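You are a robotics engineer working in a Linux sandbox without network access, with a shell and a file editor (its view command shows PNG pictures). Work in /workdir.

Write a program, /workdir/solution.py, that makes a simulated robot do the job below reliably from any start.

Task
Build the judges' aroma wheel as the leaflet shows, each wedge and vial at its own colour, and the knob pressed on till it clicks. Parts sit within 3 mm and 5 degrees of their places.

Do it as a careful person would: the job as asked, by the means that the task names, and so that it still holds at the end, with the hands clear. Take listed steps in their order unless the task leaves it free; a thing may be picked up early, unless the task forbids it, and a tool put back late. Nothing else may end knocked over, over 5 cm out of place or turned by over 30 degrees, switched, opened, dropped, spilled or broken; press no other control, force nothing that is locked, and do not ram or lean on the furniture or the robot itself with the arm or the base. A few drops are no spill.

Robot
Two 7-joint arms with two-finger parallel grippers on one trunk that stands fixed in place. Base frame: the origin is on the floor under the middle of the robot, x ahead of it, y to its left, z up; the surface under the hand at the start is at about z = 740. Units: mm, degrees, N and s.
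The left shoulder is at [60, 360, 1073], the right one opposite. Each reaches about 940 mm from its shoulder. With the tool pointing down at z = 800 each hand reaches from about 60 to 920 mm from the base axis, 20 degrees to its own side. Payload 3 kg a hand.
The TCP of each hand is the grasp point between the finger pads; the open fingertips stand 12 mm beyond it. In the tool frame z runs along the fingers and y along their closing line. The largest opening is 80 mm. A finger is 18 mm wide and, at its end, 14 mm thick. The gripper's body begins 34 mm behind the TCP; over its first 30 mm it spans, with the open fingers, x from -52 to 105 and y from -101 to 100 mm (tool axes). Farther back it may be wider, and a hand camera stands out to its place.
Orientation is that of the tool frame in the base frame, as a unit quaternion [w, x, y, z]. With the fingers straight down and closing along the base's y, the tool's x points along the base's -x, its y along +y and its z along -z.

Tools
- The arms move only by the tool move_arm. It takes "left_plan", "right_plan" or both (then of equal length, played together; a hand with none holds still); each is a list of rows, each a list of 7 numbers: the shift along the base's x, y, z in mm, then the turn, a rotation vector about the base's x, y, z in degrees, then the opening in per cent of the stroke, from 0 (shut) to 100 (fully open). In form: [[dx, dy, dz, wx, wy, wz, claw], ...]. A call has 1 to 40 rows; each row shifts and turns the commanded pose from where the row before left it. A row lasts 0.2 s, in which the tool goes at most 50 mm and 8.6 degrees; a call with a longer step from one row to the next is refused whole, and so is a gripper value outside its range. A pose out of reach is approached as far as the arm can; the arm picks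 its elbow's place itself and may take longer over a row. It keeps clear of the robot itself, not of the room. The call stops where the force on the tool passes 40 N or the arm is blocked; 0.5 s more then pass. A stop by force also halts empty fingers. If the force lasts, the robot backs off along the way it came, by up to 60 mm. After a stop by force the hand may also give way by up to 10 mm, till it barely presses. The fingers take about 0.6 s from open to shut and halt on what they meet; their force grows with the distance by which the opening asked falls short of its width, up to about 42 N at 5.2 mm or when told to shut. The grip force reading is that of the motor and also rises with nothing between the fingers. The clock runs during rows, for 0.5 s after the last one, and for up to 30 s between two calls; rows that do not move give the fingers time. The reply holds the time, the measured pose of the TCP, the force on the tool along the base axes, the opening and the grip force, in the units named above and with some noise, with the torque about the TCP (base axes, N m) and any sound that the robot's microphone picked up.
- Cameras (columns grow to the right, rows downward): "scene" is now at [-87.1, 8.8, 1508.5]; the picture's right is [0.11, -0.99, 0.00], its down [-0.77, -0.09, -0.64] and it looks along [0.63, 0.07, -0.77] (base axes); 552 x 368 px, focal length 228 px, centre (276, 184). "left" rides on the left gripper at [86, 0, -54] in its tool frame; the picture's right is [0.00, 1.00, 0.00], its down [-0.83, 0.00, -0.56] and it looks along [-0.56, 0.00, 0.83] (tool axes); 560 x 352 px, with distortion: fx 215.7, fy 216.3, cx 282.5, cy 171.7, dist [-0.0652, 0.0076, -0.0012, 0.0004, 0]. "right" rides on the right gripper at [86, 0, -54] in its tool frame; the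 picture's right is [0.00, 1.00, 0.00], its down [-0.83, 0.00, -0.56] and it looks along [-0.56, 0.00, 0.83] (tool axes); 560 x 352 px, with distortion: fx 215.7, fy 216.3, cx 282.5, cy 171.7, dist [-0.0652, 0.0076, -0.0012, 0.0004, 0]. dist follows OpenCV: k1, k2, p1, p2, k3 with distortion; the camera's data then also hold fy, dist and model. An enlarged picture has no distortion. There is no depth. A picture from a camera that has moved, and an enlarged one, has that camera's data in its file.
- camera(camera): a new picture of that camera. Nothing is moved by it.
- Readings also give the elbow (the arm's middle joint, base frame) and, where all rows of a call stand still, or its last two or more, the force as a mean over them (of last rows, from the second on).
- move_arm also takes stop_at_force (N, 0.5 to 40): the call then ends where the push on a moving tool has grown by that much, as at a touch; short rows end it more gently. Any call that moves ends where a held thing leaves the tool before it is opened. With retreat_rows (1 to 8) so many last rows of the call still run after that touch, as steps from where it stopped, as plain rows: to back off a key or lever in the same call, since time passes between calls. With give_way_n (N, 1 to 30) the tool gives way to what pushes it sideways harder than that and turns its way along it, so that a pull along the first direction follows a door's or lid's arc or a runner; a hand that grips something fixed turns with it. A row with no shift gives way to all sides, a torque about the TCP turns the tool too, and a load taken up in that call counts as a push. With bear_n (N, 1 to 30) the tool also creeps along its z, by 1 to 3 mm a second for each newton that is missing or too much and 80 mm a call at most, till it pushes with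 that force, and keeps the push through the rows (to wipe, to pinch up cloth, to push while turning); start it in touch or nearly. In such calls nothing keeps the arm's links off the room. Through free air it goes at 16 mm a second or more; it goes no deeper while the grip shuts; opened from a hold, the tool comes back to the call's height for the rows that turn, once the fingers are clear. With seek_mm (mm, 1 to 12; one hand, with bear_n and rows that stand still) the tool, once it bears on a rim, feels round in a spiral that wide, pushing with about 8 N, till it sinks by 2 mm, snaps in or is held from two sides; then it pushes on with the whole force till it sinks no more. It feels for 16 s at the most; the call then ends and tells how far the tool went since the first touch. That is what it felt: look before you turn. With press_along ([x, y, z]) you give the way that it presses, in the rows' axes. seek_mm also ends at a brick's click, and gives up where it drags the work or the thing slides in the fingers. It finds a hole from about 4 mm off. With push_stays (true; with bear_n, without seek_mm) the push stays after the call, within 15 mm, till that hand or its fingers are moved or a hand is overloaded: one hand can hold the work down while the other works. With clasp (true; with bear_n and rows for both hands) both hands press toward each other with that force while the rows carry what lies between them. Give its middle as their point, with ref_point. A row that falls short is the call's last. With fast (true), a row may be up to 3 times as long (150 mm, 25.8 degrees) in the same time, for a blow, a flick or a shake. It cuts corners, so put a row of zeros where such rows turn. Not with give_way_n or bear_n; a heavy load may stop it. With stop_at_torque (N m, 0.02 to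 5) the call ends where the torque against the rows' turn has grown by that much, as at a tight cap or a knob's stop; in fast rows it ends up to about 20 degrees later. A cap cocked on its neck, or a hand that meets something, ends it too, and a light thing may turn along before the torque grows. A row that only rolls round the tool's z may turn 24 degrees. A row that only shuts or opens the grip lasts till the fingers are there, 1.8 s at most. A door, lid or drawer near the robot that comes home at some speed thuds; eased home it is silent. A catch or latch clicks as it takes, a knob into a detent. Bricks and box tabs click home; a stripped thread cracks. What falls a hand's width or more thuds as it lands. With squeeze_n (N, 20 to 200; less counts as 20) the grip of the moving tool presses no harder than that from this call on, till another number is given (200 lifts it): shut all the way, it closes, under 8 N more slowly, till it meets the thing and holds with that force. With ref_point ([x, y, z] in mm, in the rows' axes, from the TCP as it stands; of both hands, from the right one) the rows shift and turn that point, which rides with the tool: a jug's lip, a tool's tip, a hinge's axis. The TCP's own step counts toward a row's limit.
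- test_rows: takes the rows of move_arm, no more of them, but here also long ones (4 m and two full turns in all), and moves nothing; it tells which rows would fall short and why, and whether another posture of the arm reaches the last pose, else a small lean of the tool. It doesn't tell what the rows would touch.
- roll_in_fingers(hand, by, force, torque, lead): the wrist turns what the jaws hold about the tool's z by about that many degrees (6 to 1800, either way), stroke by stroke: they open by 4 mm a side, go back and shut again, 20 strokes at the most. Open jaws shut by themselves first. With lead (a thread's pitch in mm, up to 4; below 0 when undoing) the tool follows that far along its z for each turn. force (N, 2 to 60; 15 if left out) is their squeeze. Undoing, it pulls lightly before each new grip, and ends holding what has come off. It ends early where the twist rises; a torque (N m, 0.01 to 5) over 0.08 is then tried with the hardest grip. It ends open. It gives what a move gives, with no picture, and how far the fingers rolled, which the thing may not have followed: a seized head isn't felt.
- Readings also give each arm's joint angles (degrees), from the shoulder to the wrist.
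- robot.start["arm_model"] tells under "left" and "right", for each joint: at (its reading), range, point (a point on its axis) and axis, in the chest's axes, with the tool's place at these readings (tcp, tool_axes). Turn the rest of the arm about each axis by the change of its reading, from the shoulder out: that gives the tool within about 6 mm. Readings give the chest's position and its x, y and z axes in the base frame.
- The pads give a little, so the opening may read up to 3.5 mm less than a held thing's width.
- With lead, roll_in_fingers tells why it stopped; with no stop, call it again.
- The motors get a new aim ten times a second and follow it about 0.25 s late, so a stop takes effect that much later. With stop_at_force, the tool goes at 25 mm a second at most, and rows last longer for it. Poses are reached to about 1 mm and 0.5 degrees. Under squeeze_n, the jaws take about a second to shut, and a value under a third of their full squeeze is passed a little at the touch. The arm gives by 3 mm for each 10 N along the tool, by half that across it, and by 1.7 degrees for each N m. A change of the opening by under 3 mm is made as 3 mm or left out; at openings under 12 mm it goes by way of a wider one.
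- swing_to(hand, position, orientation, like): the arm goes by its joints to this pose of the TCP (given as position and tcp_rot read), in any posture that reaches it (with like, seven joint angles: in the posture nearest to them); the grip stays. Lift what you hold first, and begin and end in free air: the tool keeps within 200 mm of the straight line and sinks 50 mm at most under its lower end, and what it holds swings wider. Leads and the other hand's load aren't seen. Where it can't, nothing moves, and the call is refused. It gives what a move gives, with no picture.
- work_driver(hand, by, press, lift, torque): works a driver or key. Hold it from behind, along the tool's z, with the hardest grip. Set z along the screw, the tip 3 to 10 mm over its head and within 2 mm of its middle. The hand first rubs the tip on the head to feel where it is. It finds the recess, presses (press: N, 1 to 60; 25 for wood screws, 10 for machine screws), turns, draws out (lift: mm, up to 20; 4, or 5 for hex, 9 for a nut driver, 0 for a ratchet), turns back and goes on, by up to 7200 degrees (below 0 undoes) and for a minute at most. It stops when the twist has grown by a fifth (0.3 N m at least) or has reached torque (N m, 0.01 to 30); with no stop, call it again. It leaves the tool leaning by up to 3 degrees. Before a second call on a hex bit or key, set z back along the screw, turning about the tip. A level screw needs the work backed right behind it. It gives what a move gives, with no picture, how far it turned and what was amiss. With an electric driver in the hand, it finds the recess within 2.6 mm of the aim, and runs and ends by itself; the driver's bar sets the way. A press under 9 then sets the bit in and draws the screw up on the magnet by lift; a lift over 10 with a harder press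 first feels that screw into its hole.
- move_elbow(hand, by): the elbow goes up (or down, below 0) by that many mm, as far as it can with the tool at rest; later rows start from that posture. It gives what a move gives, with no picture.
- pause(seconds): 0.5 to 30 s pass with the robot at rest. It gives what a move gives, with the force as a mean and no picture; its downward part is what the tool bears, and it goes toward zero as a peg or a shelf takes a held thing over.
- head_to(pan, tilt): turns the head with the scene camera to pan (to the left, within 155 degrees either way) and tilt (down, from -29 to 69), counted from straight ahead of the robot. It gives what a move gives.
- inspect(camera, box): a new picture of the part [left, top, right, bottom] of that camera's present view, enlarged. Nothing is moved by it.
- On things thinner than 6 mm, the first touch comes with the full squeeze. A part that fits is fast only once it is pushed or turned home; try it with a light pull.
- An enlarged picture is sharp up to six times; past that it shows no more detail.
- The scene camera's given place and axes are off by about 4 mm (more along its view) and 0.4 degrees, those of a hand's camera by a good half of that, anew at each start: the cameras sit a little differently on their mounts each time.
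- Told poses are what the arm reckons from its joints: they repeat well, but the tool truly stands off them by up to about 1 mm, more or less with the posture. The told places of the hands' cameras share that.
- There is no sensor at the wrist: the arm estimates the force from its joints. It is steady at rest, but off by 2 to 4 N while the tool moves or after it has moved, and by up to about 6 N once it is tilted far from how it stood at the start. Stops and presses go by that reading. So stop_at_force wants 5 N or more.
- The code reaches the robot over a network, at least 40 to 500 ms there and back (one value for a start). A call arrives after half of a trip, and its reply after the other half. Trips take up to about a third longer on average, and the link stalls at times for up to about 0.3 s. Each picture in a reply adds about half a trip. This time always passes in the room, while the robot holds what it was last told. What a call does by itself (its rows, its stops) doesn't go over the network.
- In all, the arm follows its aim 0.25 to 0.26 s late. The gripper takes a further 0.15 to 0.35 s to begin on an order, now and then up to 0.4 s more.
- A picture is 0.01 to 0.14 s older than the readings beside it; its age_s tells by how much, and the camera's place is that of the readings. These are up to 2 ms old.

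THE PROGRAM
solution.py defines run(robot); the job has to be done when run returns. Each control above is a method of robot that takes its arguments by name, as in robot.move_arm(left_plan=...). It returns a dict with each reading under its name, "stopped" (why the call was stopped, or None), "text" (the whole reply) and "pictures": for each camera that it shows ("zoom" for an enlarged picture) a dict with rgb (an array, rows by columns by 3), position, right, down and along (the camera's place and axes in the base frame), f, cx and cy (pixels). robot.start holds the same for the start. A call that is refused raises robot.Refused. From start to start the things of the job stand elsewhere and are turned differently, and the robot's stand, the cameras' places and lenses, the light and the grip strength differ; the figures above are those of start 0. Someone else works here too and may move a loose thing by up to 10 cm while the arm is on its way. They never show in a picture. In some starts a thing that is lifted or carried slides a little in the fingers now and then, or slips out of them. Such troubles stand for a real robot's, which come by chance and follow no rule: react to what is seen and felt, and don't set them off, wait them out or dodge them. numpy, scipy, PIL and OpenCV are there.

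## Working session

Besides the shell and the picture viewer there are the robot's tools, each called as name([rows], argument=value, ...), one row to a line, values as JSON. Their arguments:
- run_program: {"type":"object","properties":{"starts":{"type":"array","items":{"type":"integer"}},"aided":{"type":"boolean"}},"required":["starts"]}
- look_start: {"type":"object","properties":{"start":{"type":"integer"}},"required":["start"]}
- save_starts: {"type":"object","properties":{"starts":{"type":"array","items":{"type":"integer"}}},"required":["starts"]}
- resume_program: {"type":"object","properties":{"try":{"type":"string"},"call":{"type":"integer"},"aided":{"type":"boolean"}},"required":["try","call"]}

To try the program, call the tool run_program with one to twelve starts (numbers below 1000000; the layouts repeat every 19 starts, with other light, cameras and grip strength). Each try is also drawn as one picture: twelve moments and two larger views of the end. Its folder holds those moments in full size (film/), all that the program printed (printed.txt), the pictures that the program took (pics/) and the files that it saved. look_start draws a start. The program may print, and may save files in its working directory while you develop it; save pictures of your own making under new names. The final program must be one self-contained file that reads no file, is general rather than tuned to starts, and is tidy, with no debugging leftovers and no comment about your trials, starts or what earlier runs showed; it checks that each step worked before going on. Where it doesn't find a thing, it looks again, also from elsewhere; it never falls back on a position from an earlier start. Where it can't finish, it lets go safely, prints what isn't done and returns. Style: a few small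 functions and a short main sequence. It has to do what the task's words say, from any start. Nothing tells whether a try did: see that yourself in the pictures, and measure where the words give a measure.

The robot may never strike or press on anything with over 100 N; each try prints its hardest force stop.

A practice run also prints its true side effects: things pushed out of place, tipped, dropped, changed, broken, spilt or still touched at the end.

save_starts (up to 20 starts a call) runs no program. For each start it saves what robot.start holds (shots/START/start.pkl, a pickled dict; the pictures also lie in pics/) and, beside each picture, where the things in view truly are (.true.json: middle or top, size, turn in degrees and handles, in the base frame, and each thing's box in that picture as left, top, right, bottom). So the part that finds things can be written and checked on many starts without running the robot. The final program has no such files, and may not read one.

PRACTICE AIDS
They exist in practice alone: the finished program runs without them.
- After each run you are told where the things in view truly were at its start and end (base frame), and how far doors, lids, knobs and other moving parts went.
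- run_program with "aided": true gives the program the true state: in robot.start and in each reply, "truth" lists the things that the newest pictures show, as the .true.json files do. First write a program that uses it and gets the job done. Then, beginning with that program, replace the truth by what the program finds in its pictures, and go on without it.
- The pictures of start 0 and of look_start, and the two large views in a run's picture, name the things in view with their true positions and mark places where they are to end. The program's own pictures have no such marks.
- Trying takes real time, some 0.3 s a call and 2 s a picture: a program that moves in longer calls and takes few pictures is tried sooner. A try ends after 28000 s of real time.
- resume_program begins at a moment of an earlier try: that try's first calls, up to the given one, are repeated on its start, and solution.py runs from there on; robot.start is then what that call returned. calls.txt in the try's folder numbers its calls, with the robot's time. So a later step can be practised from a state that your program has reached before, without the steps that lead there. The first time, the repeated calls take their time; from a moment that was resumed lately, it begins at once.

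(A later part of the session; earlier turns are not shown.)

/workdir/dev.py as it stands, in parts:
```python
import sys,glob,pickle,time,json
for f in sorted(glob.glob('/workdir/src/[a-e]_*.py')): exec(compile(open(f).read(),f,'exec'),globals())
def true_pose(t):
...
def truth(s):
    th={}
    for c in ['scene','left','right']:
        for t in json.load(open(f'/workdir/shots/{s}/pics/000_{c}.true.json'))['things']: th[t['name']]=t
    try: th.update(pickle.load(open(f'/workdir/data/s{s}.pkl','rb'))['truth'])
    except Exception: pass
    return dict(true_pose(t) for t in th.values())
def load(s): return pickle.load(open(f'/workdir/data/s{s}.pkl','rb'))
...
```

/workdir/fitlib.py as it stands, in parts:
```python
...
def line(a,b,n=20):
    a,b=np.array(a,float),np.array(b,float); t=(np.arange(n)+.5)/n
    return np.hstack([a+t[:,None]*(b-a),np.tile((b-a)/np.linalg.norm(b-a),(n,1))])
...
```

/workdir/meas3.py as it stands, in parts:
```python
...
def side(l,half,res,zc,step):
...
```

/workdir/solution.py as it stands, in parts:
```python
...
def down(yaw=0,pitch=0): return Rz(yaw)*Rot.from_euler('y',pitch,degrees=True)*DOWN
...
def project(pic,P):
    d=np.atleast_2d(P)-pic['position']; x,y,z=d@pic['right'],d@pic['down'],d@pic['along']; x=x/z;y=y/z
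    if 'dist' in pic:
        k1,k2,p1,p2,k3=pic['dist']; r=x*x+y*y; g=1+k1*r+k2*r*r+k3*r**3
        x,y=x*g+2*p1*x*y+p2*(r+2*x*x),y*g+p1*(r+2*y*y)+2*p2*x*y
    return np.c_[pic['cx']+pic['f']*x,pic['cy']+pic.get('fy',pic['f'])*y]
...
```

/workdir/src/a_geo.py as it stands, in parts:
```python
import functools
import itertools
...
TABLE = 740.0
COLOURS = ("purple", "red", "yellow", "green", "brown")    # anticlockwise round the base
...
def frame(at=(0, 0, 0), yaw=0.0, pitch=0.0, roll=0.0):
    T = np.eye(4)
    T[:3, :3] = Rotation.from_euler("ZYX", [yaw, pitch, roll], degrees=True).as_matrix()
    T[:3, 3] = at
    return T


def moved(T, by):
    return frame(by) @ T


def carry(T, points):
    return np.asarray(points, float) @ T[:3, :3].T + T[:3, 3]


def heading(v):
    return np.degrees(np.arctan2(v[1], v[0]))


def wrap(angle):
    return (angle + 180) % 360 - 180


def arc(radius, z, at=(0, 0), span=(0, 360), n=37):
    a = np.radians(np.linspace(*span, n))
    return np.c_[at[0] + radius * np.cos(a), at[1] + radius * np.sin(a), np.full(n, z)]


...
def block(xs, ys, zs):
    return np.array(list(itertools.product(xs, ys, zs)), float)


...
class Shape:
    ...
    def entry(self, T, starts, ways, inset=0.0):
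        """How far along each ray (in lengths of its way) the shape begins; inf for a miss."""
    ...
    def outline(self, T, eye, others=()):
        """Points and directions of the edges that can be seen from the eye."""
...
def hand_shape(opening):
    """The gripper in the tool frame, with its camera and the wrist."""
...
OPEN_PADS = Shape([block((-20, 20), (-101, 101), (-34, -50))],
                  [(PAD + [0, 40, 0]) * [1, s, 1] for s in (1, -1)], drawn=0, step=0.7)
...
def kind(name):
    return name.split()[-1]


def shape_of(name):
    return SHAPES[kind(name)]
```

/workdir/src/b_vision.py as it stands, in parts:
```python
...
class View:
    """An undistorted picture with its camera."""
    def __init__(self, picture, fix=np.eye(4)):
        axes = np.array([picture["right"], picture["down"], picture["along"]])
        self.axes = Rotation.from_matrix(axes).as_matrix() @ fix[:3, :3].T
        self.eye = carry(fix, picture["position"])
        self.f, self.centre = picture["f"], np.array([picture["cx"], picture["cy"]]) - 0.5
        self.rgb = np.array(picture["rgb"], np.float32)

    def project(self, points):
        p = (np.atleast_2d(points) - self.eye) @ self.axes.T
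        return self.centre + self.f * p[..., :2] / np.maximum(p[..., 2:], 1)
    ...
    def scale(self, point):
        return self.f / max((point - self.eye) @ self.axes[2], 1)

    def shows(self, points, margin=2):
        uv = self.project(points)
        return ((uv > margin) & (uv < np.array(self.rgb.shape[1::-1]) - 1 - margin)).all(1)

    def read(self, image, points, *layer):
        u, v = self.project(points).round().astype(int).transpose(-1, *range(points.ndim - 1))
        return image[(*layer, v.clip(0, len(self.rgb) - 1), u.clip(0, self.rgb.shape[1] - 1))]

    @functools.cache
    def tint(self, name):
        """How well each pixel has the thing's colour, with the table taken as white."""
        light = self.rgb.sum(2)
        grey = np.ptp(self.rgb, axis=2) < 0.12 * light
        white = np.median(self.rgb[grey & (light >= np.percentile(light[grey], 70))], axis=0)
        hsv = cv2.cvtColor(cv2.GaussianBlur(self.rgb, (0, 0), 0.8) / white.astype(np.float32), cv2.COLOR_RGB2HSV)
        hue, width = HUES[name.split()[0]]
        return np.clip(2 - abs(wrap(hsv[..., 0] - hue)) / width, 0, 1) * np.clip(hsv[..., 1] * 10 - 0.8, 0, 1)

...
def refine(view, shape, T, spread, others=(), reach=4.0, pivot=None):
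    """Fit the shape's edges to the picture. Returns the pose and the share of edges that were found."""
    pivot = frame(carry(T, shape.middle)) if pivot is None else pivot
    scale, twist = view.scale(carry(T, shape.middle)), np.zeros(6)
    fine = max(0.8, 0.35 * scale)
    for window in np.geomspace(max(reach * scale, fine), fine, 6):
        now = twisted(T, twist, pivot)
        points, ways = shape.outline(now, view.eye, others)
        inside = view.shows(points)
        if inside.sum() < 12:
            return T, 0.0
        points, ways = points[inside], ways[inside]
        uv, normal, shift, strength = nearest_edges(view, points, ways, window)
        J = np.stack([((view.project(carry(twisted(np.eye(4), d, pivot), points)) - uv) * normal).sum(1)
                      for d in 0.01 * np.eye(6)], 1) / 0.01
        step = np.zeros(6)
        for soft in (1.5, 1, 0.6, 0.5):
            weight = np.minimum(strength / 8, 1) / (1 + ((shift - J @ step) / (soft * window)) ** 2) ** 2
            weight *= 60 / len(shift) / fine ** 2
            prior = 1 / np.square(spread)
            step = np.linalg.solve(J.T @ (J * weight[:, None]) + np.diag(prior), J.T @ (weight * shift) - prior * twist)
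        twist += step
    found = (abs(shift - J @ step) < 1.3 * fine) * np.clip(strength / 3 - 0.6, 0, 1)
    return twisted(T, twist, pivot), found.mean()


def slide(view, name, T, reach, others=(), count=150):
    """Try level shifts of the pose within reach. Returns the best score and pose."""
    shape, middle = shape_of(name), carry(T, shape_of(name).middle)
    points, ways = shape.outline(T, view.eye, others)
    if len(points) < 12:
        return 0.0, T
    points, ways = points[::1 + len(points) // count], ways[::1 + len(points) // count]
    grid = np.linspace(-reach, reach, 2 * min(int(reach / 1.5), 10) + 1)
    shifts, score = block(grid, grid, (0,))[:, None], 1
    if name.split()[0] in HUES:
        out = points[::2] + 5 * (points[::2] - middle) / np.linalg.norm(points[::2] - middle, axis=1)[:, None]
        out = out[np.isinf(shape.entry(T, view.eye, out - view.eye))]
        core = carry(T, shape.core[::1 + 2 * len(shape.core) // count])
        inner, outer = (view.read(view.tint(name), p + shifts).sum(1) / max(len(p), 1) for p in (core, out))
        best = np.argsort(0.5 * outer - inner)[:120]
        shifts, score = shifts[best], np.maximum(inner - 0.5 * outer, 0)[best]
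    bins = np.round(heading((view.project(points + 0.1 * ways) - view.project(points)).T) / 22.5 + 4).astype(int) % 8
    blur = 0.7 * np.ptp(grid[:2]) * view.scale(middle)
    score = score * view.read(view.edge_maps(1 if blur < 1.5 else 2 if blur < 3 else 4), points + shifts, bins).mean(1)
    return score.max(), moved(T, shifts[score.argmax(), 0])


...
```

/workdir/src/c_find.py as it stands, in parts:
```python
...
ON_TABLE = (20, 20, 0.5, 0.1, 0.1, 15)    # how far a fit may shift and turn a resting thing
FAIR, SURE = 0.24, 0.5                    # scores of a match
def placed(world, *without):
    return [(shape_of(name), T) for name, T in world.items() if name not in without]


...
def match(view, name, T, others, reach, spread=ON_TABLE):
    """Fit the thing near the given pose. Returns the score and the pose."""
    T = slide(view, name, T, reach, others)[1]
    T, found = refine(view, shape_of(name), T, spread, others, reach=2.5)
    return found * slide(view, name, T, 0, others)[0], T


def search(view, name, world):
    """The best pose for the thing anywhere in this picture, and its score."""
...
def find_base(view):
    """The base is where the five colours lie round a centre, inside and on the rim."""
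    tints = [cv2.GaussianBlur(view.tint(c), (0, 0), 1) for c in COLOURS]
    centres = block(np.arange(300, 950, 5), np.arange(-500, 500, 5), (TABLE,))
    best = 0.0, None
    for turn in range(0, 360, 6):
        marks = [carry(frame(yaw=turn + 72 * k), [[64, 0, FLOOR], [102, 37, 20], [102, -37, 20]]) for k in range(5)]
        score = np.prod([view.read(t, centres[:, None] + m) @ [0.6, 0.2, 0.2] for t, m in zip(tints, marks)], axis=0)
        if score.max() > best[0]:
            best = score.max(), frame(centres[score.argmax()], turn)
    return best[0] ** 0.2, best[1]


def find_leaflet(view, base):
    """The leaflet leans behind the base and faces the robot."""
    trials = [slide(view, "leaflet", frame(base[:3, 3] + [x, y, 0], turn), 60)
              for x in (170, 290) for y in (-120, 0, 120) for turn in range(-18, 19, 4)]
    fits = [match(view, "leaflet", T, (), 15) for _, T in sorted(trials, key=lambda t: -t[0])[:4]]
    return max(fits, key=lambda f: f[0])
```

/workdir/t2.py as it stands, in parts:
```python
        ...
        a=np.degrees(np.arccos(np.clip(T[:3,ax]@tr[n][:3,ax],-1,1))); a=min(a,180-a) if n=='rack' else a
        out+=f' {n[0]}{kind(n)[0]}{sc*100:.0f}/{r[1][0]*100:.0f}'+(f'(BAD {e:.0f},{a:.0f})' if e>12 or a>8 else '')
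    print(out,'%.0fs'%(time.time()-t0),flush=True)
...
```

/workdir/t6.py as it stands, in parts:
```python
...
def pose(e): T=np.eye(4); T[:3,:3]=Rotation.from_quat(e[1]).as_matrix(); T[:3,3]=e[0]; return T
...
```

```bash
cd /workdir && cat > src/d_arm.py <<'E'


# ---------------------------------------------------------------- the arms

DOWN = frame(pitch=180)
WIDE, NEAR, FINGERS = [0, 0, 560, 352], [80, 50, 480, 300], [150, 200, 410, 350]    # parts of a hand's picture


def raised(T, by):
    return moved(T, (0, 0, by))


def apart(A, B):
    """Distance and angle between two poses."""
    return np.linalg.norm((A - B)[:3, 3]), np.degrees(Rotation.from_matrix(A[:3, :3] @ B[:3, :3].T).magnitude())


class Arm:
    def __init__(self, robot, side):
        self.robot, self.side, self.sign = robot, side, 1 if side == "left" else -1
        self.shoulder = np.array([60, 360 * self.sign, 1073])
        self.home = frame((400, 600 * self.sign, 1080), pitch=-20) @ DOWN
        self.asked, self.mount, self.load = 80, np.eye(4), None
        self.read(robot.start)

    def read(self, reply):
        w, *xyz = reply[self.side + "_tcp_rot"]
        self.pose = frame(reply[self.side + "_position"])
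        self.pose[:3, :3] = Rotation.from_quat([*xyz, w]).as_matrix()
        self.opening = reply[self.side + "_opening"]
        return reply

    def strain(self, poses):
        """How awkward each pose is for the arm; inf where it is out of reach."""
        x, y, z = np.einsum("...i,...ij->j...", self.shoulder - poses[..., :3, 3], poses[..., :3, :3])
        across, along = np.hypot(x, y) - 88, z + 207
        span = np.hypot(across, along)
        roll = abs(wrap(np.degrees(np.arctan2(y, x)) + 45 * self.sign))
        bend = 78 + np.degrees(np.arctan2(along, across) - np.arccos(np.clip((47520 + span ** 2) / (786 * span), -1, 1)))
        lean = np.degrees(np.arccos(np.clip(-poses[..., 2, 2], -1, 1)))
        cost = (lean / 25) ** 2 + (roll / 125) ** 4 + np.maximum(span - 660, 280 - span).clip(0) / 15
        return np.where((span > 240) & (span < 708) & (roll < 150) & (bend > 4) & (lean < 56), cost, np.inf)

    def between(self, start, goal, step):
        """Poses from start to goal, turning the way that the wrist allows."""
        ends = np.array([[*T[:3, 3], *Rotation.from_matrix((T @ DOWN)[:3, :3]).as_euler("ZYX", degrees=True)]
                         for T in (start, goal)])
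        middle = heading((ends[:, :3] - self.shoulder).T) - 45 * self.sign
        ends[:, 3] = middle + wrap(ends[:, 3] - middle)
        way = ends[1] - ends[0]
        n = int(max(np.linalg.norm(way[:3]) / step, 1.05 * np.linalg.norm(way[3:]) / 8.2)) + 1
        return [frame(p[:3], *p[3:]) @ DOWN for p in np.linspace(*ends, n + 1)]

    def rows(self, poses):
        return [[*(b - a)[:3, 3].tolist(), *Rotation.from_matrix((b @ a.T)[:3, :3] - np.outer(b[:3, 3], a[:3, 3]))
                 .as_rotvec(degrees=True).tolist(), self.asked / 0.8] for a, b in zip(poses, poses[1:])]

    def path(self, goals, step):
        return [T for a, b in zip([self.pose, *goals], goals) for T in self.between(a, b, step)]

    def can(self, *goals):
        poses = [self.pose]
        for goal in goals:
            poses += self.between(poses[-1], goal, 2000)[::-6][::-1]
        try:
            return "short" not in self.robot.test_rows(**{self.side + "_plan": self.rows(poses)})["text"]
        except self.robot.Refused:
            return False

    def move(self, *goals, step=45, **options):
        """Go through the goals. Returns whether the arm got there without a stop."""
        rows = self.rows(self.path(goals, step))
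        for k in range(0, len(rows), 40):
            reply = self.read(self.robot.move_arm(**{self.side + "_plan": rows[k:k + 40]}, **options))
            note("  move", self.side, len(rows), options, self.pose[:3, 3], reply)  #D
            if reply["stopped"]:
                return False
        return True

    def stay(self, rows, **options):
        reply = self.read(self.robot.move_arm(**{self.side + "_plan": self.rows([self.pose] * (rows + 1))}, **options))
        note("  stay", self.side, self.asked, options, self.pose[:3, 3], self.opening, reply)  #D
        return reply

    def grip(self, opening):
        self.asked = opening
        self.stay(2)

    def look(self, box):
        reply = self.read(self.robot.inspect(camera=self.side, box=box))
        view = View(reply["pictures"]["zoom"], self.pose @ self.mount @ np.linalg.inv(self.pose))
        view.blind = [(hand_shape(round(self.opening)), self.pose)]
        return view

    def calibrate(self):
        """Measure how the camera sits on its mount by the open finger pads. Returns whether they were seen."""
        self.mount = np.eye(4)
        view = self.look(FINGERS)
        view.blind = []
        fits = [refine(view, OPEN_PADS, self.pose @ frame((0, 0, z)), (2, 2, 2.5, 0.3, 0.3, 0.3), reach=3,
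                       pivot=frame(view.eye)) for z in (0, -4, 4)]
        seen, found = max(fits, key=lambda f: f[1])
        self.mount = np.linalg.inv(seen) @ self.pose
        note("mount", self.side, self.mount[:3, 3], found)  #D
        return found > 0.75
E
python - <<'E'
s=open('/workdir/src/d_arm.py').read()
s=s.replace('''        return [[*(b - a)[:3, 3].tolist(), *Rotation.from_matrix((b @ a.T)[:3, :3] - np.outer(b[:3, 3], a[:3, 3]))
                 .as_rotvec(degrees=True).tolist(), self.asked / 0.8] for a, b in zip(poses, poses[1:])]
''','''        poses = np.array(poses)
        turns = Rotation.from_matrix(poses[1:, :3, :3] @ poses[:-1, :3, :3].transpose(0, 2, 1)).as_rotvec(degrees=True)
        return np.c_[np.diff(poses[:, :3, 3], axis=0), turns, np.full(len(turns), self.asked / 0.8)].tolist()
''')
open('/workdir/src/d_arm.py','w').write(s)
s=open('/workdir/src/b_vision.py').read()
s=s.replace('''        self.rgb = np.array(picture["rgb"], np.float32)
''','''        self.rgb = np.array(picture["rgb"], np.float32)
        self.blind = []    # shapes that hide part of the picture
        self.tint, self.edge_maps = functools.cache(self.tint), functools.cache(self.edge_maps)
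''').replace("    @functools.cache\n","")
s=s.replace("shape.outline(now, view.eye, others)","shape.outline(now, view.eye, [*others, *view.blind])").replace("shape.outline(T, view.eye, others)","shape.outline(T, view.eye, [*others, *view.blind])")
open('/workdir/src/b_vision.py','w').write(s)
E
cat > src/e_plan.py <<'E'


# ---------------------------------------------------------------- planning

GRIPS = {    # height of the grip on the part, its width there, and how deep the part goes into its seat
    "wedge": (26, 34, 7), "hub": (21, 28, 35), "knob": (50, 30, 15), "vial": (55, 22, 20)}
GRASPS = np.array([[frame(yaw=spin, pitch=tip) @ DOWN for tip in range(-110, 111, 10)] for spin in range(0, 360, 10)])
SLACK, HOVER = 14, 85    # how much wider than a part the fingers open; height of a look before a grasp
CELL, CORNER = 2.0, np.array([-200, -1100])


def relief(world, margin):
    """A height map of the table and its things, all grown by the margin."""
    heights = np.full((800, 1100), TABLE + 2, np.float32)
    for name, T in world.items():
        grown = max(margin, 25) if name == "leaflet" else margin
        extent = (carry(T, shape_of(name).points)[:, :2] - CORNER) / CELL
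        low, high = (np.clip(e, 0, heights.shape).astype(int) for e in (extent.min(0) - grown, extent.max(0) + grown))
        cells = np.mgrid[low[0]:high[0], low[1]:high[1]].reshape(2, -1)
        starts = np.c_[(cells.T + 0.5) * CELL + CORNER, np.full(cells.shape[1], 1200)]
        top = 1200 - shape_of(name).entry(T, starts, starts * 0 + [0, 0, -1], inset=-grown)
        heights[tuple(cells)] = np.maximum(heights[tuple(cells)], top)
    return heights


def headroom(heights, points, poses):
    """For each pose, how far the points stay above the height map."""
    x, y, z = (poses[:, :3, :3] @ points.T + poses[:, :3, 3:]).transpose(1, 0, 2)
    i, j = (((v - c) / CELL).astype(int).clip(0, n - 1) for v, c, n in zip((x, y), CORNER, heights.shape))
    return (z - heights[i, j]).min(1)


def grasps(name, T):
    """Tool poses that take the part across its round neck, by spin about its axis and tip about the closing line."""
    poses = raised(T, 0) @ frame((0, 0, GRIPS[kind(name)][0])) @ GRASPS
    poses[..., 2, 3] = poses[..., 2, 3].clip(TABLE + 17.5)
    return poses


def grasp_costs(arms, maps, name, T):
    """The cost of each grasp of the part at pose T, for each arm."""
    poses = grasps(name, T)
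    hovers = poses + raised(np.eye(4), HOVER) - np.eye(4)
    costs = np.array([np.maximum(arm.strain(poses), arm.strain(hovers)) for arm in arms])
    costs[:, abs(poses[..., 2, 1]) > 0.15] = np.inf
    some = np.isfinite(costs).any(0)
    hand = hand_shape(GRIPS[kind(name)][1] + SLACK).points
    for heights, penalty in maps:
        costs[:, some] += np.where(headroom(heights, hand, poses[some]) < 0, penalty, 0)
    return costs


def stopovers(world, heights, name):
    """Poses on free spots of the table in which the part can be set down to be taken anew."""
    T, base = world[name], world["base"][:3, 3]
    spots = block(base[0] + np.arange(-270, 100, 60), base[1] + np.arange(-480, 481, 60), (TABLE,))
    room = np.vstack([arc(r, 5) for r in np.arange(0, shape_of(name).radius + 30, 15)])
    spots = spots[headroom(heights, room, np.array([frame(s) for s in spots])) > 0]
    spots = spots[np.argsort(np.linalg.norm(spots - (T[:3, 3] + base - [200, 0, 0]) / 2, axis=1))[:16:2]]
    rests = [frame(yaw=turn) for turn in range(0, 360, 60)] if kind(name) == "wedge" else [UPRIGHT]
    if T[2, 2] < 0.7:
        rests += [frame(yaw=turn) @ rest @ frame((0, 0, -30)) for turn in range(0, 360, 60)
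                  for rest, _, _ in RESTS[kind(name)] if rest[2, 2] < 0.7]
    return [moved(rest, spot) for spot in spots for rest in rests]


Move = collections.namedtuple("Move", "arm pick place final")


def plan(arms, world, name, seat, luck=None):
    """The first move of the cheapest way to the seat (with none, to a free spot), by up to two stopovers."""
    others = {other: T for other, T in world.items() if other != name}
    maps = [(relief(others, margin), penalty) for margin, penalty in ((3.5, np.inf), (10, 2), (22, 1))]
    stops = stopovers(world, maps[1][0], name) + ([] if seat is None else [seat])
    here = grasp_costs(arms, maps, name, world[name])
    here += [np.einsum("...ij,ij", grasps(name, world[name])[..., :3, :3], arm.pose[:3, :3]) / -8 for arm in arms]
    here += 0 if luck is None else luck.uniform(0, 3, here.shape)
    costs = np.array([grasp_costs(arms, maps, name, T) for T in stops])
    spins = costs.argmin(2) if kind(name) != "wedge" else None
    if spins is not None:
        costs = costs.min(2, keepdims=True)
    onward = np.zeros(len(stops))
    if seat is not None:
        costs[-1][..., abs(np.arange(-110, 111, 10)) > 30] = np.inf
        links = np.array([(costs + c).min((1, 2, 3)) for c in costs]) + 4
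        onward = (links + np.r_[links[-1, :-1], 0]).min(1)
        onward[-1] = 0
    total = here + costs + onward[:, None, None, None]
    if np.isinf(total.min()):
        return None
    stop, a, spin, tip = np.unravel_index(total.argmin(), total.shape)
    place = grasps(name, stops[stop])[spin if spins is None else spins[stop, a, tip], tip]
    note("plan", name, arms[a].side, "cost", total.min(), "tip", tip * 10 - 110, "to", stops[stop][:3, 3], stops[stop][2, 2])  #D
    return Move(arms[a], grasps(name, world[name])[spin, tip], place, stops[stop] is seat)


def route(arm, world, start, goal, load=None):
    """Up, across and down from start to goal, clear of the things with the hand and its load."""
    points = hand_shape(80).points if load is None else np.vstack([hand_shape(40).points, load])
    poses = np.array(arm.between(start, goal, 10))
    lack = -headroom(np.maximum(relief(world, 12), TABLE + 72), points, poses)
    level = (poses[:, 2, 3] + lack)[lack > 0].max(initial=0)
    return [raised(T, level - T[2, 3]) for T in (start, goal) if T[2, 3] < level]
E
sed -i 's/^import functools/import collections\nimport functools/' src/a_geo.py
sed -i 's/poses = raised(T, 0) @ frame/poses = T @ frame/' src/e_plan.py
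python - <<'E'
s=open('/workdir/dev.py').read()
s=s.replace("for f in sorted(","def note(*a): pass\nfor f in sorted(").replace("[a-e]_","[a-f]_")
open('/workdir/dev.py','w').write(s)
E
cat > t8.py <<'E'
from dev import *
import dev
class R: start=pickle.load(open('shots/0/start.pkl','rb'))
arms=[Arm(R,'right'),Arm(R,'left')]
def seat(w,n):
    if kind(n)=='wedge': return w['base']@frame(yaw=72*COLOURS.index(n.split()[0]))@frame((63.3,0,14))
    if kind(n)=='vial': return w[n.split()[0]+' wedge']@frame((0,0,9))
    return w['base']@frame((0,0,24 if n=='hub' else 44))
last=[]
dev.note=lambda *a: last.append(a)
rng=np.random.default_rng(int(sys.argv[1]))
for s in range(19):
    w=truth(s); t0=time.time()
    w.setdefault('base',frame((710,50,740),180)); w.setdefault('leaflet',frame(w['base'][:3,3]+[200,-50,0]))
    if int(sys.argv[1]):
      for n in rng.choice([n for n in w if n not in('base','leaflet','rack')],3):
        for _ in range(20):
            a=rng.uniform(0,7); T=moved(w[n],(90*np.cos(a),90*np.sin(a),0))
            if headroom(relief({k:v for k,v in w.items() if k!=n},6),shape_of(n).points*[1,1,1],raised(T,4)[None])[0]>0: w[n]=T; break
    for a in arms: a.pose=a.home
    out=f'{s}'
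    for n in [c+' wedge' for c in COLOURS]+['hub','knob']+[c+' vial' for c in ('brown','green','yellow','red','purple')]:
        out+=f' {n[0]}{kind(n)[0]}'
        for k in range(4):
            S=seat(w,n); m=plan(arms,w,n,S)
            if m is None: out+='NONE'; w[n]=S; break
            out+=f':{m.arm.side[0].upper()}{last[-1][4]:.0f}'+(f'/{last[-1][6]}' if last[-1][6] else ''); w[n]=last[-1][8] if 0 else m.place@np.linalg.inv(m.pick)@w[n]
            if m.final: w[n]=S; break
            if w[n][2,2]>.7: w[n]=frame((*w[n][:2,3],740),heading(w[n][:,0]))
    print(out,'%.0fs'%(time.time()-t0),flush=True)
E
python t8.py 0
```

```text
0 pw:L1 rw:R1 yw:R1 gw:L3/20 bw:L3 hh:R3/10 kk:R12/-50:R-0 bv:R1 gv:R-0 yv:L2/-20 rv:R1/10 pv:R-0 8s
1 pw:L3/-10 rw:R1/-10 yw:R1/-10 gw:L5/-20 bw:L3 hh:R3 kk:R10/-40:R-0 bv:R-0 gv:R2/-10 yv:R0 rv:R1 pv:R-0 8s
2 pw:L4/10 rw:R1 yw:R1 gw:R1/-10 bw:L3 hh:R3 kkNONE bv:R-0 gv:R-0 yv:R-0 rv:R1 pv:R-0 7s
3 pw:L1 rw:R1 yw:L1/10 gw:L1 bw:L3 hh:R3 kk:R11/-50:R-0 bv:R-0 gv:R1 yv:R-0 rv:L-0 pv:R-0 7s
4 pw:L2/-20 rw:R3 yw:R1 gw:L1/-10 bw:L3 hh:R3/10 kk:R15/-90:R10/-50:R-0 bv:R-0 gv:R-0 yv:R-0 rv:R1/10 pv:R-0 8s
5 pw:L1 rw:R1 yw:R1 gw:R2 bw:L3 hh:R3 kk:R14/-80:R10/-50:R-0 bv:R-0 gv:R1 yv:R-0 rv:R1 pv:R-0 8s
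6 pw:L6/-10:R1 rw:R5/10 yw:R6/-20 gw:L7:R3/-20 bw:L10/-20:R3/-10 hh:R7/20 kk:R17/-100:R10/-40:R-0 bv:R0 gv:R3/-20 yv:R2/-10 rv:R1 pv:R-0 12s
7 pw:L1 rw:R4/-10 yw:R2/-10 gw:L3/-10 bw:L3 hh:R4 kk:R11/-50:R-0 bv:R1 gv:R2/-20 yv:R1/-10 rv:R1 pv:R-0 7s
8 pw:L1 rw:R1/-10 yw:R1 gw:L1 bw:L3 hh:R3 kk:R10/-50:R-0 bv:L1 gv:R1/10 yv:R1 rv:L-0 pv:R-0 8s
9 pw:L1 rw:R1 yw:L1 gw:L2/10 bw:L3 hh:R3 kkNONE bv:R-0 gv:R1 yv:R1 rv:L1 pv:R-0 7s
10 pw:L1 rw:R1 yw:R1 gw:L2/-10 bw:L3/-10 hh:R3 kk:R14/-90:R10/-40:R-0 bv:R1 gv:R1/10 yv:R-0 rv:R1 pv:R-0 10s
11 pw:L1/-10 rw:R1 yw:R2 gw:L2/-10 bw:L3 hh:R3/-10 kkNONE bv:R-0 gv:R-0 yv:R-0 rv:L-0 pv:R-0 8s
12 pw:L1 rw:R1 yw:R2/-10 gw:L3 bw:L3 hh:R3/10 kk:R15/100:R11/-40:L-0 bv:R-0 gv:R-0 yv:R-0 rv:L-0 pv:R-0 8s
13 pw:L1 rw:R3/-10 yw:L2/10 gw:L2/-10 bw:L3 hh:R3/-10 kk:R11/-40:L-0 bv:R2/-10 gv:R4/-20 yv:R2/-10 rv:R1 pv:R-0 8s
14 pw:L1 rw:R2 yw:R1 gw:L1 bw:L3 hh:L3 kk:R14/-90:R10/-40:L-0 bv:R-0 gv:R-0 yv:R-0 rv:R2 pv:R1/10 7s
15 pw:L1 rw:R1 yw:R1 gw:L2 bw:L3 hh:R3 kk:R11/-40:R-0 bv:R-0 gv:R-0 yv:R-0 rv:L-0 pv:L-0 7s
16 pw:L1 rw:R1 yw:R1 gw:R1 bw:L3 hh:R3 kk:R15/-110:R10/-40:R-0 bv:R-0 gv:R-0 yv:R-0 rv:R2 pv:R-0 7s
17 pw:L2 rw:R1 yw:R1 gw:L4/-20 bw:L3 hh:R3/10 kk:R12/-40:R-0 bv:R1 gv:R-0 yv:R-0 rv:R1 pv:R-0 8s
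18 pw:L1 rw:R1 yw:R1/-10 gw:L4/-10 bw:L3 hh:R3/-10 kk:R-0 bv:R-0 gv:R1/-10 yv:R0 rv:R1 pv:R-0 7s
```

```bash
cd /workdir && cat > t9.py <<'E'
from dev import *
class R: start=pickle.load(open('shots/0/start.pkl','rb'))
arms=[Arm(R,'right'),Arm(R,'left')]
for s in (2,9,11,6):
    w=truth(s); print(s,'knob',w['knob'][:3,3],heading(w['knob'][:3,2]),{n:(T[:2,3]-w['knob'][:2,3]).round() for n,T in w.items() if np.linalg.norm(T[:2,3]-w['knob'][:2,3])<220},w.get('leaflet',np.eye(4))[:2,3])
    w={n:T for n,T in w.items() if 'wedge' not in n and n!='hub'}
    P=grasps('knob',w['knob']); H=relief({n:T for n,T in w.items() if n!='knob'},3.5)
    for sp in (0,18):
        print(arms[0].strain(P[sp]).round(1)); print(headroom(H,hand_shape(44).points,P[sp]).round())
E
python t9.py
```

```text
2 knob [ 855.33 -416.63  752.95] 49.00000000000001 {'purple vial': array([-153.,  -24.]), 'red wedge': array([-106.,   87.]), 'hub': array([-133., -134.]), 'knob': array([0., 0.])} [0. 0.]
[inf inf inf inf inf inf inf inf inf inf inf inf inf inf inf inf inf inf inf inf inf inf inf]
[-260. -254. -247. -258. -259. -253. -238. -215. -186. -150. -110.  -92.  -80.  -65.  -47.  -27.   -7.    1.    1.    2.    3.    2.    1.]
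[inf inf inf inf inf inf inf inf inf inf inf inf inf inf inf inf inf inf inf inf inf inf inf]
[   1.    2.    3.    2.    1.    1.    1.    1.   -6.  -17.  -41.  -69. -110. -150. -186. -215. -238. -253. -259. -258. -247. -254. -260.]
9 knob [ 783.78 -295.46  752.95] -29.00000000000001 {'purple vial': array([-145.,  -14.]), 'red wedge': array([-77.,  97.]), 'yellow vial': array([-199.,   19.]), 'knob': array([0., 0.])} [0. 0.]
[inf inf inf inf inf inf inf inf inf inf inf inf inf inf inf inf inf inf inf inf 2.  0.6 1.1]
[-260. -254. -247. -258. -259. -253. -238. -215. -186. -150. -110.  -92.  -80.  -65.  -47.  -27.   -7.    1.    1.    2.    3.    2.    1.]
[1.  0.4 1.7 inf inf inf inf inf inf inf inf inf inf inf inf inf inf inf inf inf inf inf inf]
[   1.    2.    3.    2.    1.    1.    1.    1.   -6.  -17.  -41.  -69. -110. -150. -186. -215. -238. -253. -259. -258. -247. -254. -260.]
11 knob [ 771.65 -447.76  752.95] 18.999999999999993 {'purple vial': array([ 2., 99.]), 'red wedge': array([ -3., 199.]), 'yellow vial': array([-97., -95.]), 'hub': array([ 34., -70.]), 'knob': array([0., 0.]), 'rack': array([-177.,  108.])} [0. 0.]
[inf inf inf inf inf inf inf inf inf inf inf inf inf inf inf inf inf inf inf inf inf inf inf]
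[-260. -309. -309. -258. -259. -253. -238. -215. -186. -150. -110.  -92.  -80.  -65.  -47.  -27.   -7.    1.   -9.  -11.  -14.  -19.  -19.]
[0.8 0.2 1.1 inf inf inf inf inf inf inf inf inf inf inf inf inf inf inf inf inf inf inf inf]
[ -19.  -19.  -14.  -11.   -9.    1.    1.    1.   -6.  -17.  -41.  -69. -110. -150. -186. -215. -238. -253. -259. -258. -309. -309. -260.]
6 knob [ 775.54 -592.63  752.95] 52.0 {'purple vial': array([  4., 113.]), 'yellow vial': array([ -7., 157.]), 'hub': array([ 89., 125.]), 'knob': array([0., 0.]), 'rack': array([-81., 203.])} [0. 0.]
[inf inf inf inf inf inf inf inf inf inf inf inf inf inf inf inf inf inf inf inf inf inf 3.4]
[-260. -315. -247. -300. -314. -253. -238. -215. -186. -150. -110.  -92.  -80.  -65.  -47.  -40.  -33.  -27.  -21.    2.    3.    2.    1.]
[1.4 1.4 1.9 3.  inf inf inf inf inf inf inf inf inf inf inf inf inf inf inf inf inf inf inf]
[   1.    2.    3.    2.  -21.  -27.  -33.  -40.  -47.  -53.  -64.  -74. -110. -150. -186. -215. -238. -253. -314. -300. -247. -315. -260.]
```

```bash
cd /workdir && python - <<'E'
s=open('src/e_plan.py').read()
s=s.replace('''GRASPS = np.array([[frame(yaw=spin, pitch=tip) @ DOWN for tip in range(-110, 111, 10)] for spin in range(0, 360, 10)])
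''','''SPINS, TIPS = np.arange(0, 360, 10), np.arange(-130, 131, 10)
GRASPS = np.array([[frame(yaw=spin, pitch=tip) @ DOWN for tip in TIPS] for spin in SPINS])
''')
s=s.replace('def stopovers(world, heights, name):','def stopovers(world, heights, name, room):')
s=s.replace('''    room = np.vstack([arc(r, 5) for r in np.arange(0, shape_of(name).radius + 30, 15)])
    spots = spots[headroom(heights, room, np''','''    disc = np.vstack([arc(r, 5) for r in np.arange(0, room, 15)])
    spots = spots[headroom(heights, disc, np''')
s=s.replace('''stopovers(world, maps[1][0], name) + ([] if seat is None else [seat])''','''stopovers(world, maps[1][0], name, 130) if seat is None else [*stopovers(world, maps[1][0], name, 85), seat]
    if not stops:
        return None''')
s=s.replace("abs(np.arange(-110, 111, 10)) > 30","abs(TIPS) > 30").replace('"arm pick place final"','"arm pick stop spin final"')
a=s.index("    place = grasps(name, stops"); b=s.index("def route")
s=s[:a]+'''    turn = frame(yaw=0 if spins is None else SPINS[spins[stop, a, tip]] - SPINS[spin])
    note("plan", name, arms[a].side, "cost", total.min(), "tip", TIPS[tip], "to", stops[stop][:3, 3], stops[stop][2, 2])  #D
    return Move(arms[a], grasps(name, world[name])[spin, tip], stops[stop], turn, stops[stop] is seat)


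'''+s[b:]
open('src/e_plan.py','w').write(s)
E
cat > src/f_job.py <<'E'


# ---------------------------------------------------------------- the table as the robot knows it

WEDGES = [colour + " wedge" for colour in COLOURS]
VIALS = [colour + " vial" for colour in ("brown", "green", "yellow", "red", "purple")]
STEPS = [*WEDGES, "hub", "knob", *VIALS]    # in the leaflet's order


class Stuck(Exception):
    """The job can't go on."""


class Bench:
    def __init__(self, robot):
        self.robot, self.arms = robot, [Arm(robot, "right"), Arm(robot, "left")]
        self.world, self.seated = {}, []
        self.luck = np.random.default_rng(0)

    def seat(self, name):
        if kind(name) == "wedge":
            return self.world["base"] @ frame(yaw=72 * WEDGES.index(name)) @ frame((SOCKET_AT + 0.4, 0, FLOOR))
        if kind(name) == "vial":
            return self.world[name.replace("vial", "wedge")] @ frame((0, 0, 9))
        return self.world["base"] @ frame((0, 0, FLOOR + PLATE + (20 if name == "knob" else 0)))

    def park(self, *arms):
        for arm in arms:
            if apart(arm.pose, arm.home)[0] > 20:
                arm.move(*route(arm, self.world, arm.pose, arm.home), arm.home)

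    def travel(self, arm, goal, load=None):
        self.park(*(other for other in self.arms if other is not arm))
        return arm.move(*route(arm, self.world, arm.pose, goal, load), goal)

    def fit_base(self, view, near, reach):
        """Find the base near a pose; what is seated on it goes along. Returns whether it was found."""
        old = self.world.get("base", near)
        for turn in (0, -4, 4, -8, 8):
            start = near @ frame(yaw=turn)
            others = placed(self.world, "base", *self.seated)
            start = slide(view, "base", start, reach, others)[1] if reach > 15 else start
            others += [(shape_of(name), start @ np.linalg.inv(old) @ self.world[name]) for name in self.seated]
            T, found = refine(view, SHAPES["base"], slide(view, "base", start, 9, others)[1], ON_TABLE, others)
            note("base", turn, found, err("base", T))  #D
            if found > 0.75:
                self.world.update({name: T @ np.linalg.inv(old) @ self.world[name] for name in self.seated}, base=T)
                return True
        return False

    def scene_tile(self, whole, point):
        size = np.array(whole.rgb.shape[1::-1])
        half = size * whole.f / 1400
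        middle = whole.project(point)[0].clip(half, size - half)
        box = np.r_[middle - half, middle + half].round().astype(int).tolist()
        return View(self.robot.inspect(camera="scene", box=box)["pictures"]["zoom"])

    def survey(self):
        """With both arms aside, find everything in the head camera's pictures."""
        self.park(*self.arms)
        for pan, tilt in ((0, 50), (-15, 45), (15, 55)):
            self.robot.head_to(pan=pan, tilt=tilt)
            whole = View(self.robot.camera(camera="scene")["pictures"]["scene"])
            base = find_base(whole)
            middle = self.scene_tile(whole, base[:3, 3] + [120, 0, 60])
            if self.fit_base(middle, base, 9):
                break
        else:
            raise Stuck("the base is not to be seen")
        self.world = {name: self.world[name] for name in ("base", *self.seated)}
        self.world["leaflet"] = find_leaflet(middle, self.world["base"])
        self.find([self.scene_tile(whole, base[:3, 3] + [-100, y, 0]) for y in (-340, 300)])

    def find(self, views):
        """Search the pictures for the things whose place is not known."""
        for name in (*WEDGES, "rack", *VIALS, "hub", "knob"):
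            if name not in self.world:
                score, T = max((search(view, name, self.world) for view in views), key=lambda s: s[0])
                note("find", name, score, err(name, T))  #D
                if score > FAIR:
                    self.world[name] = T

    def hunt(self, name):
        """Look for a lost thing with the head camera, then from above with the hands' cameras."""
        self.survey()
        for x, y in itertools.product((420, 620), (-150, -420, 150, 420)):
            if name in self.world:
                return
            arm = self.arms[int(y > 0)]
            self.travel(arm, frame((x, y, 960)) @ DOWN)
            self.find([arm.look(WIDE)])
        if name not in self.world:
            raise Stuck(f"the {name} is not to be found")

    def update(self, view, wanted):
        """Bring the places of the things near a hand's camera up to date."""
        for name, T in list(self.world.items()):
            shape, others = shape_of(name), placed(self.world, name)
            points = shape.outline(T, view.eye, [*others, *view.blind])[0]
            clear = view.shows(points).sum() / len(shape.outline(T, view.eye)[0]) > 0.6
            if name == wanted:
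                near, anywhere = match(view, name, T, others, 20), search(view, name, self.world)
                score, T = near if near[0] > anywhere[0] + 0.05 else anywhere
                note("update", name, near[0], anywhere[0], err(name, T))  #D
                del self.world[name]
            elif name in ("base", "leaflet", *self.seated) or not clear or view.scale(T[:3, 3]) < 0.6:
                continue
            else:
                score, T = match(view, name, T, others, 15)
                score, T = (score, T) if score > FAIR else search(view, name, self.world)
                note("   near", name, score, err(name, T))  #D
            if score > FAIR:
                self.world[name] = T


# ---------------------------------------------------------------- handling the parts

IN_HAND = (3, 0.4, 3, 1, 6, 5)    # how far a held part may shift and turn, in the tool frame


def choose(bench, name, seat, luck=None):
    """A move for the part which the robot itself finds in reach."""
    for _ in range(8):
        move = plan(bench.arms, bench.world, name, seat, luck)
        if move is None:
            return None
        place = move.stop @ move.spin @ np.linalg.inv(bench.world[name]) @ move.pick
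        bench.park(*(arm for arm in bench.arms if arm is not move.arm))
        if move.arm.can(raised(move.pick, HOVER), move.pick, raised(move.pick, 110), raised(place, HOVER), place):
            return move
        note("out of reach")  #D
        luck = bench.luck


def pick(bench, move, name):
    """Take the part. Returns its pose in the tool frame, or None."""
    arm, width = move.arm, GRIPS[kind(name)][1]
    if bench.travel(arm, raised(move.pick, HOVER)) and arm.move(move.pick, step=10, stop_at_force=12):
        arm.grip(0)
        if abs(arm.opening - width + 1) < 3.5:
            return np.linalg.inv(arm.pose) @ bench.world.pop(name)
    let_go(arm, width + SLACK)
    return None


def let_go(arm, opening):
    arm.grip(opening)
    arm.move(raised(arm.pose, HOVER), step=25)


def see_held(view, arm, name, held):
    """Where the part now sits in the fingers."""
    T, found = refine(view, shape_of(name), arm.pose @ held, IN_HAND, pivot=arm.pose)
    note("held", found, twist_of(np.linalg.inv(arm.pose) @ T @ np.linalg.inv(held)), err(name, T))  #D
    return np.linalg.inv(arm.pose) @ T


def aim(bench, view, name):
    """Measure the part's seat in a close picture. Returns whether it was seen."""
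    if not any(bench.fit_base(view, bench.world["base"], reach) for reach in (9, 40)):
        return False
    if kind(name) == "vial":
        wedge = name.replace("vial", "wedge")
        bench.world[wedge], found = refine(view, SHAPES["wedge"], bench.world[wedge], (1.5, 1.5, 0.3, 0.1, 0.1, 1.5),
                                           placed(bench.world, wedge), reach=2)
        note("socket", found, err(wedge, bench.world[wedge]))  #D
    return True


def place(bench, move, name, held):
    """Carry the held part to the move's end and set it down. Returns whether it got there."""
    arm, (_, width, depth) = move.arm, GRIPS[kind(name)]
    goal = lambda: (bench.seat(name) if move.final else move.stop) @ move.spin @ np.linalg.inv(held)
    load = carry(held, shape_of(name).points)
    for attempt in range(4):
        bench.travel(arm, raised(goal(), depth + 45), load)
        if arm.opening < width - 6:
            break
        view = arm.look(NEAR)
        held = see_held(view, arm, name, held)
        view.blind.append((shape_of(name), arm.pose @ held))
        if move.final and not aim(bench, view, name):
            continue
        if arm.move(raised(goal(), depth + 5), step=15, stop_at_force=10):
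            arm.move(raised(goal(), -3), step=3, stop_at_force=6)
        note("gap", (arm.pose - goal())[:3, 3])  #D
        if move.final and name == "knob":
            for force in (10, 20, 30):
                arm.stay(6, bear_n=force)
                note("gap", (arm.pose - goal())[:3, 3])  #D
        if (arm.pose - goal())[2, 3] < 3:
            bench.world[name] = arm.pose @ held
            break
    let_go(arm, width + SLACK)
    return name in bench.world


def is_seated(bench, view, name):
    """Check in a close picture that the part sits in its place."""
    if not bench.fit_base(view, bench.world["base"], 9):
        return False
    score, T = match(view, name, bench.world[name], placed(bench.world, name), 3, (3, 3, 3, 3, 3, 3))
    off = np.linalg.inv(bench.seat(name)) @ T
    note("check", name, score, twist_of(off), err(name, T))  #D
    bench.world[name] = T
    turn = abs(heading(off[:, 0])) if kind(name) == "wedge" else 0
    return score > FAIR and np.linalg.norm(off[:3, 3]) < 2.7 and off[2, 2] > np.cos(np.radians(4)) and turn < 4


def shift(bench, name, aside=False):
    """Make one move with the part, toward its seat or else aside. Returns whether the part has arrived."""
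    move, luck = None, None
    for _ in range(6):
        if name not in bench.world:
            bench.hunt(name)
        last, move = move, choose(bench, name, None if aside else bench.seat(name), luck)
        if move is None:
            raise Stuck(f"no way to take the {name}")
        distance, angle = apart(move.arm.pose, raised(move.pick, HOVER))
        if last and distance < 30 and angle < 45:
            break
        move.arm.asked = GRIPS[kind(name)][1] + SLACK
        bench.travel(move.arm, raised(move.pick, HOVER))
        bench.update(move.arm.look(WIDE), name)
    else:
        return False
    held = pick(bench, move, name)
    if held is None or not place(bench, move, name, held):
        bench.world.pop(name, None)
        return False
    return aside or move.final and is_seated(bench, move.arm.look(NEAR), name)


def run(robot):
    bench = Bench(robot)
    try:
        bench.park(*bench.arms)
        for arm in bench.arms:
            arm.calibrate()
        bench.survey()
        for name in STEPS:
            if not any(shift(bench, name) for _ in range(8)):
                raise Stuck(f"the {name} would not go into its place")
            bench.seated.append(name)
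    except (Stuck, robot.Refused) as reason:
        print(f"Stopped: {reason}. Not done: {', '.join(name for name in STEPS if name not in bench.seated)}.")
    else:
        print("The aroma wheel is built.")
    bench.park(*bench.arms)
E
python - <<'E'
s=open('/workdir/src/c_find.py').read()
s=s.replace("    return best[0] ** 0.2, best[1]\n","    return best[1]\n").replace("    best = 0.0, None\n    for turn in range(0, 360, 6)","    best = -1.0, None\n    for turn in range(0, 360, 6)").replace("    return max(fits, key=lambda f: f[0])\n","    return max(fits, key=lambda f: f[0])[1]\n")
open('/workdir/src/c_find.py','w').write(s)
E
cat > src/z_debug.py <<'E'


import time as _time, pickle as _pickle
np.set_printoptions(precision=1, suppress=True, linewidth=250)
_T = {"t0": _time.time(), "sim": 0.0, "truth": {}, "n": 0, "pics": 0}
def true_pose(t):
    n=t['name']; c=np.array(t['centre'],float); y=t['yaw']
    if 'wedge' in n: return n, frame(c,y-90)@frame([7.1,0,-14.5])
    if 'rack' in n: return 'rack',frame([c[0],c[1],740],y)
    if 'vial' in n: return n.replace(' aroma',''),frame(c,y,-t['tilt'])@frame([0,0,-31])
    if 'hub' in n: return 'hub',frame(c,y,-t['tilt'])@frame([0,0,-10])
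    if 'knob' in n: return 'knob',frame(c,y,-t['tilt'])@frame([0,0,-30])
    if 'base' in n: return 'base',frame([c[0],c[1],740],y-90)
    return 'leaflet',frame([c[0],c[1],740],y+90)@frame([-96,0,0])
def twist_of(T): return np.r_[T[:3,3],Rotation.from_matrix(T[:3,:3]).as_rotvec(degrees=True)]
def err(name,T):
    if T is None: return 'none'
    s=f"at {T[:3,3].round(1)} up{T[2,2]:.2f} h{heading(T[:,0] if abs(T[2,2])>.7 else T[:,2]):.0f}"
    if name in _T['truth']:
        t=_T['truth'][name]; U=true_pose(t)[1]; m=[-7.1,0,14.5] if 'wedge' in name else [0,0,{'vial':31,'hub':10,'knob':30}.get(kind(name),0)]
        s+=f" ERR {(carry(T,m)-carry(U,m)).round(1)} tilt{t['tilt']}"+(f" yaw{wrap(heading(T[:,0])-heading(U[:,0])):.1f}" if kind(name) in ('wedge','base') else '')
    return s
def note(*a):
    out=[]
    for x in a:
        if isinstance(x,dict) and 'text' in x:
            s=a[1]; out.append(f"F{x[s+'_force']} "+' '.join(l[:150] for l in x['text'].split('\n') if not l.startswith(('left_','right_','chest','head','time'))))
        elif isinstance(x,(float,np.floating)): out.append(f"{x:.2f}")
        else: out.append(str(x))
    print(f"[{_T['n']} p{_T['pics']} {_T['sim']:.0f}s {_time.time()-_T['t0']:.0f}r]",*out,flush=True)
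class _Proxy:
    def __init__(s,r): s._r=r
    def __getattr__(s,k):
        f=getattr(s._r,k)
        if k in('start','Refused'): return f
        def g(**kw):
            _T['n']+=1; r=f(**kw); _T['sim']=r.get('time_s',_T['sim'])
            if r.get('pictures'):
                _T['pics']+=1
                for t in r.get('truth') or []: _T['truth'][true_pose(t)[0]]=t
            return r
        return g
_run=run
def run(robot):
    _T['t0']=_time.time(); _run(_Proxy(robot)); note('end')
E
cat > build.py <<'E'
import sys,glob
final='final' in sys.argv
s=''.join(open(f).read() for f in sorted(glob.glob('/workdir/src/[a-f]_*.py')))
if final: s=''.join(l for l in s.splitlines(True) if not l.rstrip().endswith('#D'))
else: s+=open('/workdir/src/z_debug.py').read()
open('/workdir/solution.py','w').write(s); compile(s,'s','exec'); print(len(s.splitlines()),'lines')
E
python build.py
```

```text
876 lines
```

run_program(starts=[0], aided=true)

```text
start 0: the program crashed; ended at 6 s after 3 calls; force stops 0; side effects: none; picture: runs/010_start0/film.png
truly, at the start (base frame, mm): purple wedge middle [698.0, 350.0, 754.0], turned 172.0 degrees; purple aroma vial middle [447.0, -266.0, 771.0], turned 141.0 degrees; red wedge middle [711.0, -215.0, 754.0], turned 169.0 degrees; red aroma vial middle [594.0, -168.0, 771.0], turned -119.0 degrees; yellow wedge middle [487.0, 197.0, 754.0], turned -73.0 degrees; yellow aroma vial middle [369.0, -379.0, 771.0], turned 128.0 degrees; green wedge middle [368.0, 404.0, 754.0], turned 27.0 degrees; green aroma vial middle [613.0, -317.0, 771.0], turned -135.0 degrees; brown wedge middle [647.0, 207.0, 754.0], turned -119.0 degrees; brown aroma vial middle [607.0, -248.0, 771.0], turned -43.0 degrees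; brass hub middle [694.0, -340.0, 750.0], turned -102.0 degrees; centre knob middle [716.0, -549.0, 754.0], turned 95.0 degrees; vial rack middle [545.0, -290.0, 751.0], turned -90.0 degrees; aroma wheel base middle [610.0, 0.0, 769.0], turned -90.0 degrees; leaflet middle [905.0, -75.0, 873.0], turned -94.0 degrees
truly, at the end (base frame, mm): purple wedge middle [698.0, 350.0, 754.0], turned 172.0 degrees; purple aroma vial middle [447.0, -266.0, 771.0], turned 141.0 degrees; red wedge middle [711.0, -215.0, 754.0], turned 169.0 degrees; red aroma vial middle [594.0, -168.0, 771.0], turned -119.0 degrees; yellow wedge middle [487.0, 197.0, 754.0], turned -73.0 degrees; yellow aroma vial middle [369.0, -379.0, 771.0], turned 128.0 degrees; green wedge middle [368.0, 404.0, 754.0], turned 27.0 degrees; green aroma vial middle [613.0, -317.0, 771.0], turned -135.0 degrees; brown wedge middle [647.0, 207.0, 754.0], turned -119.0 degrees; brown aroma vial middle [607.0, -248.0, 771.0], turned -43.0 degrees; brass hub middle [694.0, -340.0, 750.0], turned -102.0 degrees; centre knob middle [716.0, -549.0, 754.0], turned 95.0 degrees
[1 p0 3s 2r]   move right 11 {} [ 398.8 -600.3 1080.2] F[1.3, 2.8, -0.8] right joints allow a turn about the tool's z of: [200.0, -220.0]
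[2 p0 5s 4r]   move left 8 {} [ 399.4  599.5 1079.7] F[-0.2, -0.4, 0.0] left joints allow a turn about the tool's z of: [220.0, -200.0]
Traceback (most recent call last):
  File "solution.py", line 876, in run
    _T['t0']=_time.time(); _run(_Proxy(robot)); note('end')
                           ~~~~^^^^^^^^^^^^^^^
  File "solution.py", line 821, in run
    arm.calibrate()
    ~~~~~~~~~~~~~^^
  File "solution.py", line 469, in calibrate
    view = self.look(FINGERS)
  File "solution.py", line 461, in look
    reply = self.read(self.robot.inspect(camera=self.side, box=box))
  File "solution.py", line 397, in read
    w, *xyz = reply[self.side + "_tcp_rot"]
              ~~~~~^^^^^^^^^^^^^^^^^^^^^^^^
KeyError: 'right_tcp_rot'
```

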